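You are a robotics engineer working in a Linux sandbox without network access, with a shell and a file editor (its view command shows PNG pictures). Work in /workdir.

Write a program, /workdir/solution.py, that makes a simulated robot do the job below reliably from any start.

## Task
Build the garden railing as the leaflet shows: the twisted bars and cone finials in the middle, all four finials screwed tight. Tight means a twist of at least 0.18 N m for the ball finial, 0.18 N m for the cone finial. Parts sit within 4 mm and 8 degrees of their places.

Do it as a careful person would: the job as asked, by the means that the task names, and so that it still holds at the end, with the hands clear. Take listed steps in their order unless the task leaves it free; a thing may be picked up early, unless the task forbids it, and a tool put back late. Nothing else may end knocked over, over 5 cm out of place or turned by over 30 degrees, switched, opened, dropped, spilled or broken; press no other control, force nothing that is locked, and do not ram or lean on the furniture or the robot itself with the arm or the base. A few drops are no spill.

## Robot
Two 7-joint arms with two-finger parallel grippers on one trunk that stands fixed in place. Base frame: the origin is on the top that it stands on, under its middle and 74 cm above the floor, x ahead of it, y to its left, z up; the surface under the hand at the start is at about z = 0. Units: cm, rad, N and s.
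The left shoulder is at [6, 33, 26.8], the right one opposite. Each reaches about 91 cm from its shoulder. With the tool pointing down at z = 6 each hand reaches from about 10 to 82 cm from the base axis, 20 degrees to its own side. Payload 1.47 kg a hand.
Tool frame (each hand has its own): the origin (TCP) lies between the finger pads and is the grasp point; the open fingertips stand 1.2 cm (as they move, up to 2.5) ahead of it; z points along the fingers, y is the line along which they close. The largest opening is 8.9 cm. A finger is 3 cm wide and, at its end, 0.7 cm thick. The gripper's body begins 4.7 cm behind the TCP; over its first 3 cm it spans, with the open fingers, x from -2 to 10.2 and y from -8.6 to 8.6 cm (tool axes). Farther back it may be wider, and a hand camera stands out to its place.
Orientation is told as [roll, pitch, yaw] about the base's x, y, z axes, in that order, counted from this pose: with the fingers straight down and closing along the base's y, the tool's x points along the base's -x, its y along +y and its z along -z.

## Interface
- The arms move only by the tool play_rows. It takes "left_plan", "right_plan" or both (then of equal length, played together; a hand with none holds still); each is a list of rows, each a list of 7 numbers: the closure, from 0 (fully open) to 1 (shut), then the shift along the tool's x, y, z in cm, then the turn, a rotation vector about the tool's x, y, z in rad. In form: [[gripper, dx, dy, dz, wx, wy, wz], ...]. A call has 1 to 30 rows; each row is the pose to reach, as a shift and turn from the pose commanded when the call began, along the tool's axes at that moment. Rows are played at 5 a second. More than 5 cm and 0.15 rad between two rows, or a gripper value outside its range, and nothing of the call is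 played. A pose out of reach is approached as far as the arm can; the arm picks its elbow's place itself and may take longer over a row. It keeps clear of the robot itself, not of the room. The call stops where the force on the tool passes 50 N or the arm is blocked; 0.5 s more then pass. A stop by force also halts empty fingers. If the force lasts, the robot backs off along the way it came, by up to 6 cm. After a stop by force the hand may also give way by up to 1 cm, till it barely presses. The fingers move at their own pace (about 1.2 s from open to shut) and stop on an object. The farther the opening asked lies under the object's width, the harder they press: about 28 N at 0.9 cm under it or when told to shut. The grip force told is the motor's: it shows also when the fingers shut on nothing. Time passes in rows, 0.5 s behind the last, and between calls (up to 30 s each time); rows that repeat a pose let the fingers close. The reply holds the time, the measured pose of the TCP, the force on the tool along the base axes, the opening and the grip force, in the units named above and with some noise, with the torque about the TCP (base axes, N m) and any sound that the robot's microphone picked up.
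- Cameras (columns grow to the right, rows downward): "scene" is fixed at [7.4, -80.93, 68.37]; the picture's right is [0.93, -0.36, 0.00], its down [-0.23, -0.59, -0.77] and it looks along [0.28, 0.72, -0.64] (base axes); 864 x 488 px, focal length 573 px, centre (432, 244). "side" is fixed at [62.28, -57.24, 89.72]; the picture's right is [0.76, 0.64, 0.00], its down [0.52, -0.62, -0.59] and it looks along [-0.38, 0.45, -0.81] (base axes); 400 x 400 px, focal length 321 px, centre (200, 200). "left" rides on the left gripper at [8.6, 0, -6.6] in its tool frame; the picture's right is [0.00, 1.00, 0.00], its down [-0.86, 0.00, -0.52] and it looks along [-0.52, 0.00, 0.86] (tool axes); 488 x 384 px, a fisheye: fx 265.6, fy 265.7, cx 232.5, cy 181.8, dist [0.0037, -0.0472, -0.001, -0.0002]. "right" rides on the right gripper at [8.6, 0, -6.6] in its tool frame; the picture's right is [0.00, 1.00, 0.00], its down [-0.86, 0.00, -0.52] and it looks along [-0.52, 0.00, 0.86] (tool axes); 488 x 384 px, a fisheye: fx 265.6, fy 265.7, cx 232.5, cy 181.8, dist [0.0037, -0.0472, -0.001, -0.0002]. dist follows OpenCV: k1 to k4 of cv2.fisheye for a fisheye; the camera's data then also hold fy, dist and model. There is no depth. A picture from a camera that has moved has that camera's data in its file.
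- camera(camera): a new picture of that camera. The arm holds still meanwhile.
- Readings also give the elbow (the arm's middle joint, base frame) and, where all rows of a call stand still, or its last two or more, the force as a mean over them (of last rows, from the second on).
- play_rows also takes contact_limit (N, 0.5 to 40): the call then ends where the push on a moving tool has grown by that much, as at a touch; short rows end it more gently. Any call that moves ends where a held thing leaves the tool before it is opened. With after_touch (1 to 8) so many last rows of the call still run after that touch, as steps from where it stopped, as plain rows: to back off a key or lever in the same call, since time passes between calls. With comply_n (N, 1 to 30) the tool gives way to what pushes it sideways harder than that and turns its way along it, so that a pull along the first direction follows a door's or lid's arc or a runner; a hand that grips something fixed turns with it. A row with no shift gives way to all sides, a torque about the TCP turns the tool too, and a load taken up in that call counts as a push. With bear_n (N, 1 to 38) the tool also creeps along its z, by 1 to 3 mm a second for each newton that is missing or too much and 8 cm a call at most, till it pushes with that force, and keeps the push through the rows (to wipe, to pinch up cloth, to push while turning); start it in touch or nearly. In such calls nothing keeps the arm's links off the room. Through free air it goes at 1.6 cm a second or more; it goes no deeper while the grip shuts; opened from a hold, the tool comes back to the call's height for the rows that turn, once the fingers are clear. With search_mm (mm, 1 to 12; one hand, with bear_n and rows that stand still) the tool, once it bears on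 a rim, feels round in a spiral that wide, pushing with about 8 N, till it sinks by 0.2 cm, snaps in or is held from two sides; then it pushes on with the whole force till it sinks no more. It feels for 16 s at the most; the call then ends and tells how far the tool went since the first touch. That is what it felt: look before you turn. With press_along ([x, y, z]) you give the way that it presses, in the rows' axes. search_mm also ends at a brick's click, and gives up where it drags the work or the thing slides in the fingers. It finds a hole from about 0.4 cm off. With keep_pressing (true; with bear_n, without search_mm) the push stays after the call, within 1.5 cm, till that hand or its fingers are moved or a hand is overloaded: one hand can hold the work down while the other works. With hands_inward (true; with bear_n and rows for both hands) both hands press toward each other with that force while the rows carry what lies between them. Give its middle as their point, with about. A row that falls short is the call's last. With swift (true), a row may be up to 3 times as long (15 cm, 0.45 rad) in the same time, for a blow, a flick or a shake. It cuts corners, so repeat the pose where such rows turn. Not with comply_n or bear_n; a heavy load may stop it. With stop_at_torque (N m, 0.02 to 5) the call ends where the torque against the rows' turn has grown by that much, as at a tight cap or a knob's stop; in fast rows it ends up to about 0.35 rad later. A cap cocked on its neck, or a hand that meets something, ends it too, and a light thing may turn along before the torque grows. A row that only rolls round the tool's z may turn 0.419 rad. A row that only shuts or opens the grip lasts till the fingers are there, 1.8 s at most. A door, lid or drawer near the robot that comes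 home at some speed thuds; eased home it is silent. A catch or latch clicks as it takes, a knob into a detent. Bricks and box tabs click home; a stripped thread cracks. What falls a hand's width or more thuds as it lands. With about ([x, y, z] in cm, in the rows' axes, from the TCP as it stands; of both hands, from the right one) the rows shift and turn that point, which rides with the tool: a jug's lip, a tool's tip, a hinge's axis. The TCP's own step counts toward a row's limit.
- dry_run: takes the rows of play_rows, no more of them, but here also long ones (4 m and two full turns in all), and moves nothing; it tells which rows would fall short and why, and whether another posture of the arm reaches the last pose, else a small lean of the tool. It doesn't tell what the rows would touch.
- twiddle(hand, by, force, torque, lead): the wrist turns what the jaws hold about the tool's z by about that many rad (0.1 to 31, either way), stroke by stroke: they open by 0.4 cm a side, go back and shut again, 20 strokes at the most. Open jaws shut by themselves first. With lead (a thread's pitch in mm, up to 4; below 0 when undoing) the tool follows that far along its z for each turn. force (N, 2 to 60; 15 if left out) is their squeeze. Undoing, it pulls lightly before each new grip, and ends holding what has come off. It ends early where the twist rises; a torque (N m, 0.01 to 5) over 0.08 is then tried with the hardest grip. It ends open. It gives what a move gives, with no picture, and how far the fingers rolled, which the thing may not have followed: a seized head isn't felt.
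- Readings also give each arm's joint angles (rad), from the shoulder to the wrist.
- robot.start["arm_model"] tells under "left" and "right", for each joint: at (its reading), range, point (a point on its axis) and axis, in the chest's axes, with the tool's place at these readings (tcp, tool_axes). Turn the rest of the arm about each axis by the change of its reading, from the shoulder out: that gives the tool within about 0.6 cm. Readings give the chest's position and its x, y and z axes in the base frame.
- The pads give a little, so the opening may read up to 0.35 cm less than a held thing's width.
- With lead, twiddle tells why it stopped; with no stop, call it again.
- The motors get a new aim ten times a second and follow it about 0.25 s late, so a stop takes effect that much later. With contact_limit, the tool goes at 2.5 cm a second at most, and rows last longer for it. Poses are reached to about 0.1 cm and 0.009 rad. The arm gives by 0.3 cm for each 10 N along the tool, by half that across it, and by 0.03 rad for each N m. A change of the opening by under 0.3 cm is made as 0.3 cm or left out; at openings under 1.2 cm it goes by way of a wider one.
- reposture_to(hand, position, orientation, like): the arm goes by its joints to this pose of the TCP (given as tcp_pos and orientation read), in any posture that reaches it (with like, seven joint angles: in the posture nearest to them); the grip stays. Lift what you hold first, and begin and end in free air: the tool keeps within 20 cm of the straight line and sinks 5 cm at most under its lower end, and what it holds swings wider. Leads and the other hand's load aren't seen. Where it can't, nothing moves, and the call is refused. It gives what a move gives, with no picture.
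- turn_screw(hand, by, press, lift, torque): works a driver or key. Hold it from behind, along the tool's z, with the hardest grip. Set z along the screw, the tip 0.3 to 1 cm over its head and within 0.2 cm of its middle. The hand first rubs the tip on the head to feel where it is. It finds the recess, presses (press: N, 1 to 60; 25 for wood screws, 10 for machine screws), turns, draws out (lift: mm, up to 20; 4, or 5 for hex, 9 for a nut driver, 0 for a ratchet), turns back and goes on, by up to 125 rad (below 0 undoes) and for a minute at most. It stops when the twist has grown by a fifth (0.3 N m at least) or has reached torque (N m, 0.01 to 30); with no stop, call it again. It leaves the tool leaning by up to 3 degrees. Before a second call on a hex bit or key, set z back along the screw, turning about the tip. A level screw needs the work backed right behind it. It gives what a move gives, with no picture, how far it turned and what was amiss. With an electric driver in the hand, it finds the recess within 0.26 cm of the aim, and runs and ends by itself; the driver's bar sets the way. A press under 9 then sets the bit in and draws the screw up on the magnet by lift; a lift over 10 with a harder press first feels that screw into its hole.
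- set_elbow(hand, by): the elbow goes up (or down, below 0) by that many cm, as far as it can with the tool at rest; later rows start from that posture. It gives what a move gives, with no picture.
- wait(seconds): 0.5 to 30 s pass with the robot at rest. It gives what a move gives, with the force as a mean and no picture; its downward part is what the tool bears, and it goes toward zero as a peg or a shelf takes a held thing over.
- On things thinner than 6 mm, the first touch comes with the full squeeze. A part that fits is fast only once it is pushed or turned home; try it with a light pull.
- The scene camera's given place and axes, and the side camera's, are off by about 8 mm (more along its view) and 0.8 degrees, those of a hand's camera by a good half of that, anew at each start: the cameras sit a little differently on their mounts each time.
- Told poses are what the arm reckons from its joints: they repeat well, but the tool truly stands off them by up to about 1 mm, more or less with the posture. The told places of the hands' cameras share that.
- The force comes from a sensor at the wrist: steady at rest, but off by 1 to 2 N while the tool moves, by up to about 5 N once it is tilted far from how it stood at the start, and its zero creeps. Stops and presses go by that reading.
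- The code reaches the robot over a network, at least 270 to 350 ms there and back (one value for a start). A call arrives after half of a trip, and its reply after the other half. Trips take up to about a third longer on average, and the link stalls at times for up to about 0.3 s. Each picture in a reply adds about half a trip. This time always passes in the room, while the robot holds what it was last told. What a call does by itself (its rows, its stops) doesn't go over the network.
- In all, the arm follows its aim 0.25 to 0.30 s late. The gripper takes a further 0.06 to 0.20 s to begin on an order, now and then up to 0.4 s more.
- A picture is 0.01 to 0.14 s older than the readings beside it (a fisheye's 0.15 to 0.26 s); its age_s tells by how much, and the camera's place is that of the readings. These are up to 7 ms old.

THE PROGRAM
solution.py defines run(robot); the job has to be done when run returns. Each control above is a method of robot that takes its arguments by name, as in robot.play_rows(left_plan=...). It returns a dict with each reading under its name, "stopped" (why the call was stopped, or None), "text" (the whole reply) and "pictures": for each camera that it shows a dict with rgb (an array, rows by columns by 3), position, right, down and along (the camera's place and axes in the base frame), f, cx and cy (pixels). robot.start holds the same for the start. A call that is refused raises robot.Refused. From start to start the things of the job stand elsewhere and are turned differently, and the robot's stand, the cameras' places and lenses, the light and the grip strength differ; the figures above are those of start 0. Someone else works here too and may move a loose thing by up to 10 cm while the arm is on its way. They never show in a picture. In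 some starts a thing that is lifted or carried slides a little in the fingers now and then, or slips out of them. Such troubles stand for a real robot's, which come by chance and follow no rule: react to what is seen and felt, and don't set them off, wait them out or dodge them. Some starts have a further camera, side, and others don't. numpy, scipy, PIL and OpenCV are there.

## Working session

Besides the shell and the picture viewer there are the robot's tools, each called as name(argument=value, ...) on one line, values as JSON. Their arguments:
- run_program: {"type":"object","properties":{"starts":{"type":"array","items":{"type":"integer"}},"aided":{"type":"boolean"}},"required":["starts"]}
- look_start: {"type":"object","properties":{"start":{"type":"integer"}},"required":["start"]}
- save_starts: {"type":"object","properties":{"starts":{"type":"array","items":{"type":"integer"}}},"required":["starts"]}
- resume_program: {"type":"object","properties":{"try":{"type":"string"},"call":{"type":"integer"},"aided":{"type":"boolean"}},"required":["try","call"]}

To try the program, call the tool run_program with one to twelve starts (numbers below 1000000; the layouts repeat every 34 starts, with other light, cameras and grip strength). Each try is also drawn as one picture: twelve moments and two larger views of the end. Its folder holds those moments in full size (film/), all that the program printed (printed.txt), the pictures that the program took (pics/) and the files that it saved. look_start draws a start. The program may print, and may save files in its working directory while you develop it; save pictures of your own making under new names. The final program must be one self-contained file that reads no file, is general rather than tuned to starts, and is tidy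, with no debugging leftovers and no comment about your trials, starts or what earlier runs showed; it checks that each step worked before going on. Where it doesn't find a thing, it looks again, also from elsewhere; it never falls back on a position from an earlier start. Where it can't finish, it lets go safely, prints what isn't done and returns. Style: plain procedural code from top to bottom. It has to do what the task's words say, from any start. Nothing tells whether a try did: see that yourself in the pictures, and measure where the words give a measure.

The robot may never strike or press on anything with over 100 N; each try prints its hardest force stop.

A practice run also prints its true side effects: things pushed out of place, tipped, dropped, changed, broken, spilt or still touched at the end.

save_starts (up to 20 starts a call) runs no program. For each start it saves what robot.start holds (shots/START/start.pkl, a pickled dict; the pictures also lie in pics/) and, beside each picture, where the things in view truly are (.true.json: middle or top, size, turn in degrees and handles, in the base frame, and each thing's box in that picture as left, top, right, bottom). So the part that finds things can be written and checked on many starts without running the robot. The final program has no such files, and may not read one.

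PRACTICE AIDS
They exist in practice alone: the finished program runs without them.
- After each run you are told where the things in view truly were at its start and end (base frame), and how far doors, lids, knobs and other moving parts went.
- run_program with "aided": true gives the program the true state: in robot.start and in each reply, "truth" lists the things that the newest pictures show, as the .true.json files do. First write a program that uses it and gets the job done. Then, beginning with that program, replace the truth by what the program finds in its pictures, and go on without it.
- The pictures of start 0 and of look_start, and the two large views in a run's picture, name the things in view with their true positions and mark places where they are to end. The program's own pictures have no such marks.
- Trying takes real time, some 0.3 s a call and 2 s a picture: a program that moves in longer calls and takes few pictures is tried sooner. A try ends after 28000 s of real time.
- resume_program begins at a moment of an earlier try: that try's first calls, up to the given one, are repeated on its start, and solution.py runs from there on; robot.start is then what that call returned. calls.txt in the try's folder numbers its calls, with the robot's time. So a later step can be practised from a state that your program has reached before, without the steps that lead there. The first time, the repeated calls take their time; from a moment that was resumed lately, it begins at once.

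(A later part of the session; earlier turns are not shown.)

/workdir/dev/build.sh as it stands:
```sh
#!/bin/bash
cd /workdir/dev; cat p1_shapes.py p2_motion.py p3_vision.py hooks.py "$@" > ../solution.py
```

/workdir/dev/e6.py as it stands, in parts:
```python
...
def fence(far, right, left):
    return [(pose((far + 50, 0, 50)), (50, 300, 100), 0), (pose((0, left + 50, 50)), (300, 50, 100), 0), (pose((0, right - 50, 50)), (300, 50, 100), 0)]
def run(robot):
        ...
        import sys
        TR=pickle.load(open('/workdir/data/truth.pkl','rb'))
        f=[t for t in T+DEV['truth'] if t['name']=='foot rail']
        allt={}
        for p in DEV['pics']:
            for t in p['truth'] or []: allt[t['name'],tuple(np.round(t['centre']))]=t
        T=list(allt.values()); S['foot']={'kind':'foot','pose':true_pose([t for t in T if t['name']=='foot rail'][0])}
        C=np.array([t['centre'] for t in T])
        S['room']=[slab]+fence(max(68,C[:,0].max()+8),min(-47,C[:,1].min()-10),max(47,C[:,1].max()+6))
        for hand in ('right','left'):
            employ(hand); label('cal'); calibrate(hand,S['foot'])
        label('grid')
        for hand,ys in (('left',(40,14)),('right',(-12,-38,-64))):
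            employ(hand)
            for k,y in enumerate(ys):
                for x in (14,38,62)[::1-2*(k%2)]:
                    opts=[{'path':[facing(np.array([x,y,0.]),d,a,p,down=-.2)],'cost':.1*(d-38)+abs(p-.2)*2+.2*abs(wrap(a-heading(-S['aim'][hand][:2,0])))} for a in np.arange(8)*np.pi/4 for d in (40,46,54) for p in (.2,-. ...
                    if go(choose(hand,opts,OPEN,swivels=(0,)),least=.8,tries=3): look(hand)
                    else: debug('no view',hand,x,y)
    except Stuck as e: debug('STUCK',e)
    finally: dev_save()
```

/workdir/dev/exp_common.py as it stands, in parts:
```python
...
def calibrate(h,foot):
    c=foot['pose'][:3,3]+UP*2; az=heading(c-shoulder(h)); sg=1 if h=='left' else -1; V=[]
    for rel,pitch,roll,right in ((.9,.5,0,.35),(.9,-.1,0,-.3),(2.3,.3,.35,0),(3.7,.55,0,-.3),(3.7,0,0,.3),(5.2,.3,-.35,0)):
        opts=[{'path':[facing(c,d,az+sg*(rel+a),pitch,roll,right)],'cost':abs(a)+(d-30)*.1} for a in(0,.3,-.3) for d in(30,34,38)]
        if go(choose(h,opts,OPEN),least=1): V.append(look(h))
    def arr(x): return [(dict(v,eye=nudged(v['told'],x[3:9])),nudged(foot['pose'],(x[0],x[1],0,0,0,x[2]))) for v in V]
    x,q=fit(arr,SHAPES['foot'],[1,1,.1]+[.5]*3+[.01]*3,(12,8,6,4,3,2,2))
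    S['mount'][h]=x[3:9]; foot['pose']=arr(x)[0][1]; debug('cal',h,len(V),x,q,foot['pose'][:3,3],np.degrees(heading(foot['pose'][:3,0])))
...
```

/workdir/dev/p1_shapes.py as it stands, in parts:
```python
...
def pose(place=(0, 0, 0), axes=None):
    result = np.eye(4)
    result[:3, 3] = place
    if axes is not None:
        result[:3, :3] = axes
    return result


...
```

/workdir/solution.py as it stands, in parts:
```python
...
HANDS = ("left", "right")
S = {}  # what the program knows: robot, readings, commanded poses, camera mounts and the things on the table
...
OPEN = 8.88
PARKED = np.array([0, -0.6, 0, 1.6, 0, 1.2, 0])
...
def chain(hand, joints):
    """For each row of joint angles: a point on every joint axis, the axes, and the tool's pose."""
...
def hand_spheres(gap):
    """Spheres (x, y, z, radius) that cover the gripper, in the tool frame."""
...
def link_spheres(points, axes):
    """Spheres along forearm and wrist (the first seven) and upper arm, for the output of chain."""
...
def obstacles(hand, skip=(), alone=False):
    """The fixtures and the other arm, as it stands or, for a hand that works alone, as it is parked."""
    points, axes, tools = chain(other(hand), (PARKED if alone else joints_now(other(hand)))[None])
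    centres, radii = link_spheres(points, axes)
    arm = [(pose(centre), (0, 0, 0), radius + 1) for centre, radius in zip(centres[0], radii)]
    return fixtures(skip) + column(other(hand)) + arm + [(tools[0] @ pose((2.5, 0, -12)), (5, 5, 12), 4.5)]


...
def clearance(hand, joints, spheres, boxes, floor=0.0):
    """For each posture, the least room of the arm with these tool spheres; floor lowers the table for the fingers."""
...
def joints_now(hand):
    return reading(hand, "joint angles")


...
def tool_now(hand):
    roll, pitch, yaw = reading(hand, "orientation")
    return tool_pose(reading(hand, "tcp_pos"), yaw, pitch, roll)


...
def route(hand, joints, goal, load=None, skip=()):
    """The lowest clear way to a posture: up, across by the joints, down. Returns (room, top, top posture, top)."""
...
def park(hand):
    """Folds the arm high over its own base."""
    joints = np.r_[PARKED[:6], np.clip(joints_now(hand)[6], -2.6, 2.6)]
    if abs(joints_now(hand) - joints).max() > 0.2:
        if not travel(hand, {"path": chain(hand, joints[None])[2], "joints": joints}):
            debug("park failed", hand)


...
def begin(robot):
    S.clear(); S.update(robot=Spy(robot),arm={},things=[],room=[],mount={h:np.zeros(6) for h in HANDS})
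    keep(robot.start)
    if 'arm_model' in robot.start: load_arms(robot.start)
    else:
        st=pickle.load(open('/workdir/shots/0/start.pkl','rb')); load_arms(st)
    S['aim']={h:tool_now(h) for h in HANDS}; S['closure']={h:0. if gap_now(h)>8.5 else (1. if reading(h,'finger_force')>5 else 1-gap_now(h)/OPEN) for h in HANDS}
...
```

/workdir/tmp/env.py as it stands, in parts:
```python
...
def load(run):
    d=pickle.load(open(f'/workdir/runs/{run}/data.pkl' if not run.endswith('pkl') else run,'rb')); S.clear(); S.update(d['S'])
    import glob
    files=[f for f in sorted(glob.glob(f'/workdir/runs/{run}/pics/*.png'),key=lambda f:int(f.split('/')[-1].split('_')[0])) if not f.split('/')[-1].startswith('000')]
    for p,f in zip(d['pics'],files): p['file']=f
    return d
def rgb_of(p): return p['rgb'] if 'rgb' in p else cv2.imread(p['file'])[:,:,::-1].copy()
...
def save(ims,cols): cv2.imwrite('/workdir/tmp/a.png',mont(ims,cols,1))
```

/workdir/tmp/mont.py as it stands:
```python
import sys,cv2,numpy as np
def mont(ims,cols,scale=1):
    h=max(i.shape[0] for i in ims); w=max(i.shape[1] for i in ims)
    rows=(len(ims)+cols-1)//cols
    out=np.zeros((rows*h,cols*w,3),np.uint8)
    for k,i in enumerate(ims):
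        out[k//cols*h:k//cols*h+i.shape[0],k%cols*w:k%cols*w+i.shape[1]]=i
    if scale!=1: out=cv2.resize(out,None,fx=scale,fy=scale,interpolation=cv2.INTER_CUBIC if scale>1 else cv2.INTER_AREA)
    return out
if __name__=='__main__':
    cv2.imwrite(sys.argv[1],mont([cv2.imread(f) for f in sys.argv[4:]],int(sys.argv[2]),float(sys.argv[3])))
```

run_program(starts=[102,119,123], aided=true)

```text
start 102: the program crashed; ended at 52 s after 31 calls; force stops 0; side effects: none; picture: runs/011_start102/film.png
truly, at the start (base frame, cm): foot rail middle [28.2, 1.2, 2.3], turned -176.0 degrees; plain bar middle [41.8, 36.2, 10.3], turned -91.0 degrees; copper knuckle middle [11.6, -16.2, 1.5], turned 59.0 degrees; twisted bar middle [41.9, 41.2, 10.3], turned -91.0 degrees; copper knuckle middle [22.9, -14.6, 1.5], turned 48.0 degrees; twisted bar middle [41.7, 31.2, 10.3], turned -91.0 degrees; copper knuckle middle [25.4, -43.0, 1.5], turned -121.0 degrees; plain bar middle [41.6, 26.2, 10.3], turned -91.0 degrees; copper knuckle middle [17.1, -10.9, 1.5], turned 127.0 degrees; straight rail middle [38.4, -28.4, 1.6], turned -91.0 degrees; scrolled rail middle [50.2, -27.6, 1.6], turned 77.0 degrees; ball finial middle [41.1, 14.2, 1.2], turned 62.0 degrees; cone finial middle [32.8, 38.0, 1.2], turned -18.0 degrees; cone finial middle [16.7, 23.8, 1.2], turned 96.0 degrees; ball finial middle [26.9, 43.5, 1.2], turned -36.0 degrees; bar block middle [41.8, 33.7, 2.0], turned -91.0 degrees
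truly, at the end (base frame, cm): foot rail middle [28.2, 1.2, 2.3], turned -176.0 degrees; plain bar middle [41.8, 36.2, 10.3], turned -91.0 degrees; copper knuckle middle [11.6, -16.2, 1.5], turned 59.0 degrees; twisted bar middle [41.9, 41.2, 10.3], turned -91.0 degrees; copper knuckle middle [22.9, -14.6, 1.5], turned 48.0 degrees; twisted bar middle [41.7, 31.2, 10.3], turned -91.0 degrees; copper knuckle middle [25.4, -43.0, 1.5], turned -121.0 degrees; plain bar middle [41.6, 26.2, 10.3], turned -91.0 degrees; copper knuckle middle [17.1, -10.9, 1.5], turned 127.0 degrees; straight rail middle [38.4, -28.4, 1.6], turned -91.0 degrees; scrolled rail middle [50.2, -27.6, 1.6], turned 77.0 degrees; ball finial middle [41.1, 14.2, 1.2], turned 62.0 degrees; cone finial middle [32.8, 38.0, 1.2], turned -18.0 degrees; cone finial middle [16.7, 23.8, 1.2], turned 96.0 degrees; ball finial middle [26.9, 43.5, 1.2], turned -36.0 degrees
real time 41 cpu 2
Traceback (most recent call last):
  File "solution.py", line 1213, in run
    employ(hand); label('cal'); calibrate(hand,S['foot'])
                                ~~~~~~~~~^^^^^^^^^^^^^^^^
  File "solution.py", line 1181, in calibrate
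    S['mount'][h]=x[3:9]; foot['pose']=arr(x)[0][1]; debug('cal',h,len(V),x,q,foot['pose'][:3,3],np.degrees(heading(foot['pose'][:3,0])))
                                       ~~~~~~^^^
IndexError: list index out of range

start 119: the program crashed; ended at 40 s after 22 calls; force stops 0; side effects: none; picture: runs/011_start119/film.png
truly, at the start (base frame, cm): foot rail middle [42.0, 15.7, 2.3], turned -171.0 degrees; plain bar middle [75.2, -15.9, 10.3], turned 167.0 degrees; copper knuckle middle [36.6, -20.6, 1.5], turned 91.0 degrees; twisted bar middle [80.1, -17.0, 10.3], turned 167.0 degrees; copper knuckle middle [6.7, -13.7, 1.5], turned 164.0 degrees; twisted bar middle [70.4, -14.7, 10.3], turned 167.0 degrees; copper knuckle middle [18.4, 7.5, 1.5], turned -84.0 degrees; plain bar middle [65.5, -13.6, 10.3], turned 167.0 degrees; copper knuckle middle [8.9, 0.6, 1.5], turned -150.0 degrees; straight rail middle [24.0, -8.2, 1.6], turned 171.0 degrees; scrolled rail middle [6.7, 16.6, 1.6], turned 18.0 degrees; ball finial middle [51.5, -9.6, 1.2], turned -162.0 degrees; cone finial middle [75.2, 14.8, 2.8], turned -169.0 degrees; cone finial middle [57.2, -1.5, 1.2], turned 144.0 degrees; ball finial middle [75.0, 3.5, 2.0], turned -171.0 degrees; railing leaflet middle [41.5, -36.6, 13.3], turned -180.0 degrees
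truly, at the end (base frame, cm): foot rail middle [42.0, 15.7, 2.3], turned -171.0 degrees; plain bar middle [75.2, -15.9, 10.3], turned 167.0 degrees; copper knuckle middle [36.6, -20.6, 1.5], turned 91.0 degrees; twisted bar middle [80.1, -17.0, 10.3], turned 167.0 degrees; copper knuckle middle [6.7, -13.7, 1.5], turned 164.0 degrees; twisted bar middle [70.4, -14.7, 10.3], turned 167.0 degrees; copper knuckle middle [18.4, 7.5, 1.5], turned -84.0 degrees; plain bar middle [65.5, -13.6, 10.3], turned 167.0 degrees; copper knuckle middle [8.9, 0.6, 1.5], turned -150.0 degrees; straight rail middle [24.0, -8.2, 1.6], turned 171.0 degrees; scrolled rail middle [6.7, 16.6, 1.6], turned 18.0 degrees; ball finial middle [51.5, -9.6, 1.2], turned -162.0 degrees; cone finial middle [75.2, 14.8, 2.8], turned -169.0 degrees; cone finial middle [57.2, -1.5, 1.2], turned 144.0 degrees; ball finial middle [75.0, 3.5, 2.0], turned -171.0 degrees; railing leaflet middle [41.5, -36.6, 13.3], turned -180.0 degrees
real time 32 cpu 1
Traceback (most recent call last):
  File "solution.py", line 1213, in run
    employ(hand); label('cal'); calibrate(hand,S['foot'])
                                ~~~~~~~~~^^^^^^^^^^^^^^^^
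  File "solution.py", line 1181, in calibrate
    S['mount'][h]=x[3:9]; foot['pose']=arr(x)[0][1]; debug('cal',h,len(V),x,q,foot['pose'][:3,3],np.degrees(heading(foot['pose'][:3,0])))
                                       ~~~~~~^^^
IndexError: list index out of range

start 123: the program crashed; ended at 37 s after 20 calls; force stops 0; side effects: none; picture: runs/011_start123/film.png
truly, at the start (base frame, cm): foot rail middle [30.9, -13.7, 2.3], turned -3.0 degrees; plain bar middle [42.7, 17.5, 10.3], turned -105.0 degrees; copper knuckle middle [12.4, -48.6, 1.5], turned 9.0 degrees; twisted bar middle [43.9, 22.3, 10.3], turned -105.0 degrees; copper knuckle middle [23.3, -36.8, 1.5], turned -48.0 degrees; twisted bar middle [41.4, 12.7, 10.3], turned -105.0 degrees; copper knuckle middle [27.9, -27.2, 1.5], turned -84.0 degrees; plain bar middle [40.1, 7.8, 10.3], turned -105.0 degrees; copper knuckle middle [12.7, -40.5, 1.5], turned -87.0 degrees; straight rail middle [33.5, -44.0, 1.6], turned -89.0 degrees; scrolled rail middle [39.9, -43.9, 2.8], turned -89.0 degrees; ball finial middle [21.4, 13.0, 1.2], turned 117.0 degrees; cone finial middle [18.6, 28.9, 2.8], turned -114.0 degrees; cone finial middle [14.4, -0.4, 1.2], turned -104.0 degrees; ball finial middle [24.7, 27.7, 2.0], turned -109.0 degrees; bar block middle [42.0, 15.1, 2.0], turned -105.0 degrees
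truly, at the end (base frame, cm): foot rail middle [30.9, -13.7, 2.3], turned -3.0 degrees; plain bar middle [42.7, 17.5, 10.3], turned -105.0 degrees; copper knuckle middle [12.4, -48.6, 1.5], turned 9.0 degrees; twisted bar middle [43.9, 22.3, 10.3], turned -105.0 degrees; copper knuckle middle [23.3, -36.8, 1.5], turned -48.0 degrees; twisted bar middle [41.4, 12.7, 10.3], turned -105.0 degrees; copper knuckle middle [27.9, -27.2, 1.5], turned -84.0 degrees; plain bar middle [40.1, 7.8, 10.3], turned -105.0 degrees; copper knuckle middle [12.7, -40.5, 1.5], turned -87.0 degrees; straight rail middle [33.5, -44.0, 1.6], turned -89.0 degrees; scrolled rail middle [39.9, -43.9, 2.8], turned -89.0 degrees; ball finial middle [21.4, 13.0, 1.2], turned 117.0 degrees; cone finial middle [18.6, 28.9, 2.8], turned -114.0 degrees; cone finial middle [14.4, -0.4, 1.2], turned -104.0 degrees; ball finial middle [24.7, 27.7, 2.0], turned -109.0 degrees
real time 29 cpu 2
Traceback (most recent call last):
  File "solution.py", line 1213, in run
    employ(hand); label('cal'); calibrate(hand,S['foot'])
                                ~~~~~~~~~^^^^^^^^^^^^^^^^
  File "solution.py", line 1181, in calibrate
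    S['mount'][h]=x[3:9]; foot['pose']=arr(x)[0][1]; debug('cal',h,len(V),x,q,foot['pose'][:3,3],np.degrees(heading(foot['pose'][:3,0])))
                                       ~~~~~~^^^
IndexError: list index out of range
```

```bash
cd /workdir && cat runs/011_start*/log.txt; python3 - <<'E'
p='/workdir/dev/e6.py'; s=open(p).read()
s=s.replace("""S['room']=[slab]+fence(max(68,C""","""S['room']=[(pose((70,0,0)),(49,200,20.5),0),(pose((100,0,0)),(48,200,27),0) if C[:,0].max()<76 else (pose((50,-80,0)),(30,54,27),0)]+fence(max(68,C""")
s=s.replace("except Stuck as e","except Exception as e")
open(p,'w').write(s)
p='/workdir/dev/exp_common.py'; s=open(p).read()
s=s.replace("for d in(30,34,38)]","for d in(30,34,38,43)]").replace("    def arr(x): return [(dict(v,eye","    if not V: return\n    def arr(x): return [(dict(v,eye")
open(p,'w').write(s)
E
dev/build.sh p5_steps.py exp_common.py e6.py
cat > tmp/pics.py <<'E'
exec(open('/workdir/tmp/env.py').read())
import re
d=load(sys.argv[1]); ims=[]
box=tuple(map(int,sys.argv[5].split(','))) if len(sys.argv)>5 else (0,0,488,384); g=float(sys.argv[6]) if len(sys.argv)>6 else .8
sel=sys.argv[2]
for i,p in enumerate(d['pics']):
    if (i in eval(f'list(np.r_[{sel}])') if re.match(r'^[\d,:]+$',sel) else re.search(sel,p['label'])):
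        im=np.uint8(255*(rgb_of(p)[box[1]:box[3],box[0]:box[2],::-1]/255.)**g); im=cv2.resize(im,None,fx=float(sys.argv[4]),fy=float(sys.argv[4]),interpolation=cv2.INTER_AREA if float(sys.argv[4])<1 else cv2.INTER_CUBIC)
        cv2.putText(im,f"{i} {p['hand'][0]} {p['label']}",(3,14),0,.5,(0,0,255),1); ims.append(im)
save(ims,int(sys.argv[3]))
E
python3 tmp/pics.py 011_start102 over 4 0.9
```

```text
[0 p0] park failed right
[48 p10] option failed [19.73  -3.128 29.157] 1.1290046691894533
[48 p10] cal right 2 [-0.068 -0.096  0.007 -0.011  0.042  0.037  0.003 -0.011  0.003] 0.9470013947001394 [28.261  1.3    0.   ] -175.5707011275533
[0 p0] park failed right
[0 p0] park failed right
[16 p4] option failed [26. -6. 42.] 4.119605255126953
[16 p4] option failed [26. -6. 42.] 4.177737426757813
[16 p4] option failed [26. -6. 42.] 4.063784790039063
[16 p4] no view right 26 6
[16 p4] option failed [ 50. -18.  42.] 4.389529418945313
[16 p4] option failed [ 50. -18.  42.] 4.116786193847656
[16 p4] option failed [ 50. -18.  42.] 4.663047027587891
[16 p4] no view right 50 18
[16 p4] option failed [ 34. -22.  42.] 7.800254058837891
[16 p4] option failed [ 34. -22.  42.] 7.232079696655274
[16 p4] option failed [ 34. -22.  42.] 8.498149108886718
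[16 p4] no view right 34 22
[16 p4] option failed [ 46. -10.  42.] 4.166575622558594
[16 p4] option failed [ 46. -10.  42.] 4.501383972167969
[16 p4] option failed [ 46. -10.  42.] 3.945353698730469
[16 p4] no view right 46 10
[33 p6] cal right 2 [-0.007  0.091  0.003 -0.513  0.085 -1.227  0.007 -0.003  0.002] 0.9291784702549575 [ 30.898 -13.608   0.   ] -2.8191158028997148
```

```bash
cd /workdir && cat > tmp/t2.py <<'E'
exec(open('/workdir/solution.py').read())
for s in (0,17,21,25):
    class R: start=pickle.load(open(f'/workdir/shots/{s}/start.pkl','rb')); Refused=Exception
    begin(R); tl,trr=tool_now('left')[:3,3],tool_now('right')[:3,3]
    slab=(pose((70,0,0)),(49,200,27),0)
    S['room']=[slab]+fence(max(68,tl[0]+14,trr[0]+14),min(-47,trr[1]-14),max(47,tl[1]+14))
    for hand in HANDS:
        joints = np.r_[PARKED[:6], np.clip(joints_now(hand)[6], -2.6, 2.6)]
        g=chain(hand,joints[None])[2][0]; w=route(hand,joints,g)
        sp=hand_spheres(OPEN)
        print(s,hand,joints_now(hand),g[:3,3],w and w[0],[round(float(clearance(hand,joints_now(hand)[None],sp,[b])[0]),1) for b in S['room']], clearance(hand,joints[None],sp,obstacles(hand)), chain(hand,joints_now(hand)[None])[0][0,3])
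E
python3 tmp/t2.py
```

```text
0 left [ 0.686 -0.279 -0.255  2.129 -0.072  1.283 -2.681] [42.843 33.015 70.586] 0.4716979980468752 [1.2, 18.8, -0.5, 18.8] [2.186] [ 4.38  36.055 56.359]
0 right [ 1.035 -0.51  -0.393  2.171 -0.188  1.449 -2.429] [ 42.854 -32.991  70.59 ] -1.6157653808593748 [5.3, 17.9, 17.9, -6.5] [2.214] [  2.587 -42.673  54.734]
17 left [ 1.316 -0.471 -0.885  2.162 -0.372  1.309 -2.553] [42.837 32.991 70.595] -3.5594451904296873 [-0.3, 17.6, -8.1, 18.3] [2.21] [ 7.322 44.011 54.432]
17 right [ 0.7   -0.131 -0.19   2.014 -0.026  1.257 -2.621] [ 42.836 -33.01   70.609] 0.3943206787109377 [0.4, 17.3, 21.0, 2.8] [2.184] [  7.613 -32.946  56.541]
21 left [-0.639  0.956  1.962  1.894 -0.864  1.682 -1.717] [42.815 32.99  70.584] 1.926665496826172 [1.3, 19.3, -3.5, 23.3] [2.201] [27.149 42.692 45.336]
21 right [-1.093 -0.264  0.082  2.138  0.021  1.267  2.122] [ 42.813 -33.003  70.594] 3.7994314575195314 [0.7, 18.6, 18.6, 4.7] [14.286] [  5.158 -30.502  56.449]
25 left [-0.852 -0.564  0.354  2.285  0.19   1.396  2.56 ] [42.85  33.003 70.593] 2.8475786590576173 [2.8, 15.7, 4.7, 15.7] [14.248] [-0.197 23.146 54.185]
25 right [ 0.656  0.257  0.113  1.651 -0.03   1.236 -2.367] [ 42.856 -32.995  70.591] 1.4007904052734377 [-3.0, 15.9, 24.0, 8.9] [2.197] [ 15.55  -24.914  53.808]
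```

View /workdir/tmp/a.png

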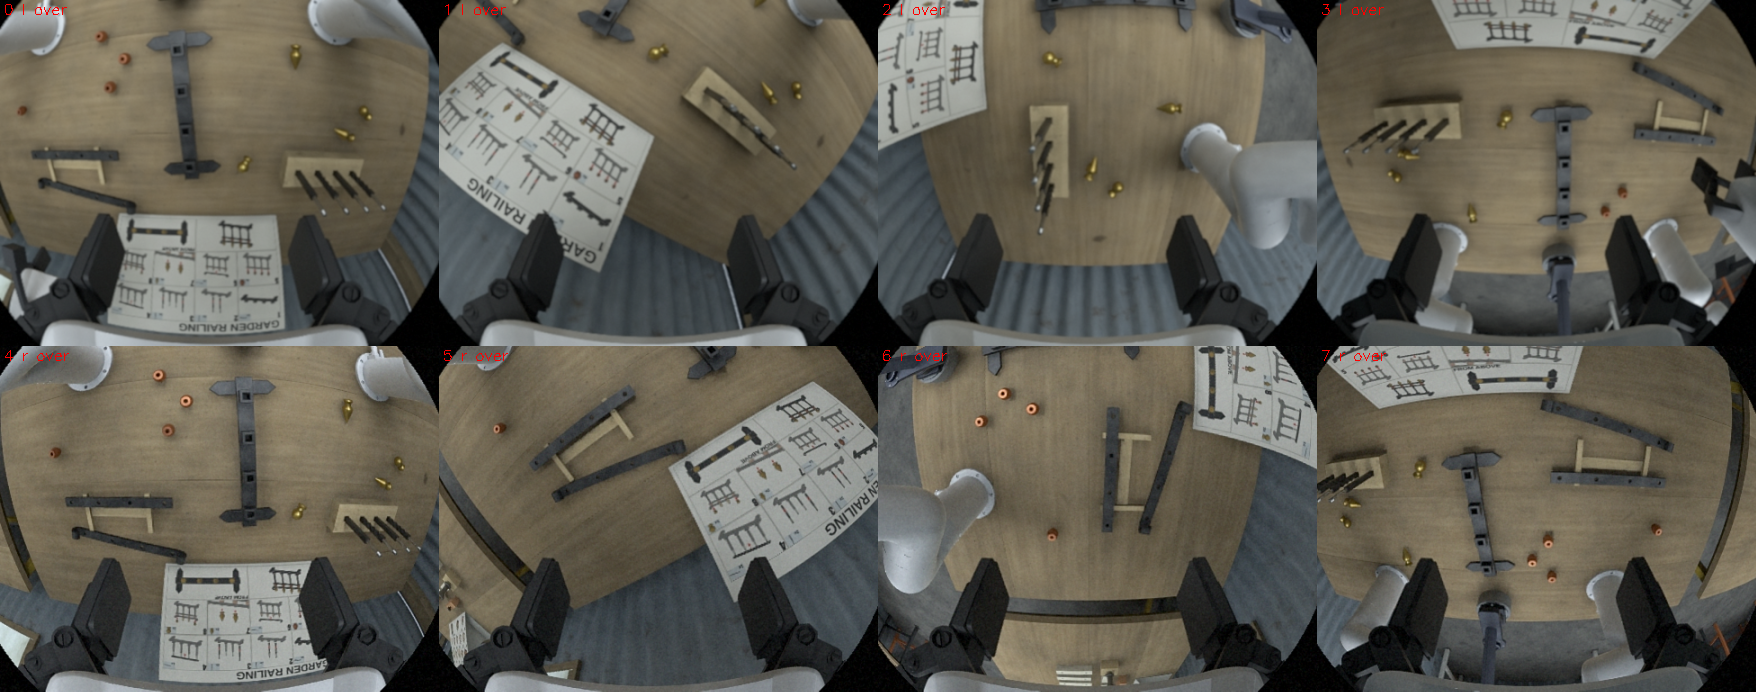

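```bash
cd /workdir && python3 - <<'E'
p='/workdir/dev/e6.py'; s=open(p).read()
s=s.replace("""    S['room']=[slab]+fence(max(68,tl[0]+14,trr[0]+14),min(-47,trr[1]-14),max(47,tl[1]+14))
    try:
""","""    C=np.vstack([link_spheres(*chain(h,joints_now(h)[None])[:2])[0][0] for h in HANDS])
    S['room']=[slab]+fence(max(68,C[:,0].max()+16),min(-47,C[:,1].min()-14),max(47,C[:,1].max()+14))
    try:
        park('right'); park('left'); park('right')
        S['room']=[slab]+fence(68,-47,47)
""")
open(p,'w').write(s)
E
dev/build.sh p5_steps.py exp_common.py e6.py
cat > tmp/t2.py <<'E'
exec(open('/workdir/solution.py').read())
out=[]
for s in range(34):
    class R: start=pickle.load(open(f'/workdir/shots/{s}/start.pkl','rb')); Refused=Exception
    begin(R)
    slab=(pose((70,0,0)),(49,200,27),0)
    C=np.vstack([link_spheres(*chain(h,joints_now(h)[None])[:2])[0][0] for h in HANDS])
    S['room']=[slab]+fence(max(68,C[:,0].max()+16),min(-47,C[:,1].min()-14),max(47,C[:,1].max()+14))
    for hand in HANDS:
        joints = np.r_[PARKED[:6], np.clip(joints_now(hand)[6], -2.6, 2.6)]
        g=chain(hand,joints[None])[2][0]; w=route(hand,joints,g)
        if not w or w[0]<1: out.append((s,hand,w and round(w[0],1)))
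print(out)
E
python3 tmp/t2.py
```

```text
[(21, 'right', np.float64(0.7)), (22, 'right', np.float64(-1.0))]
```

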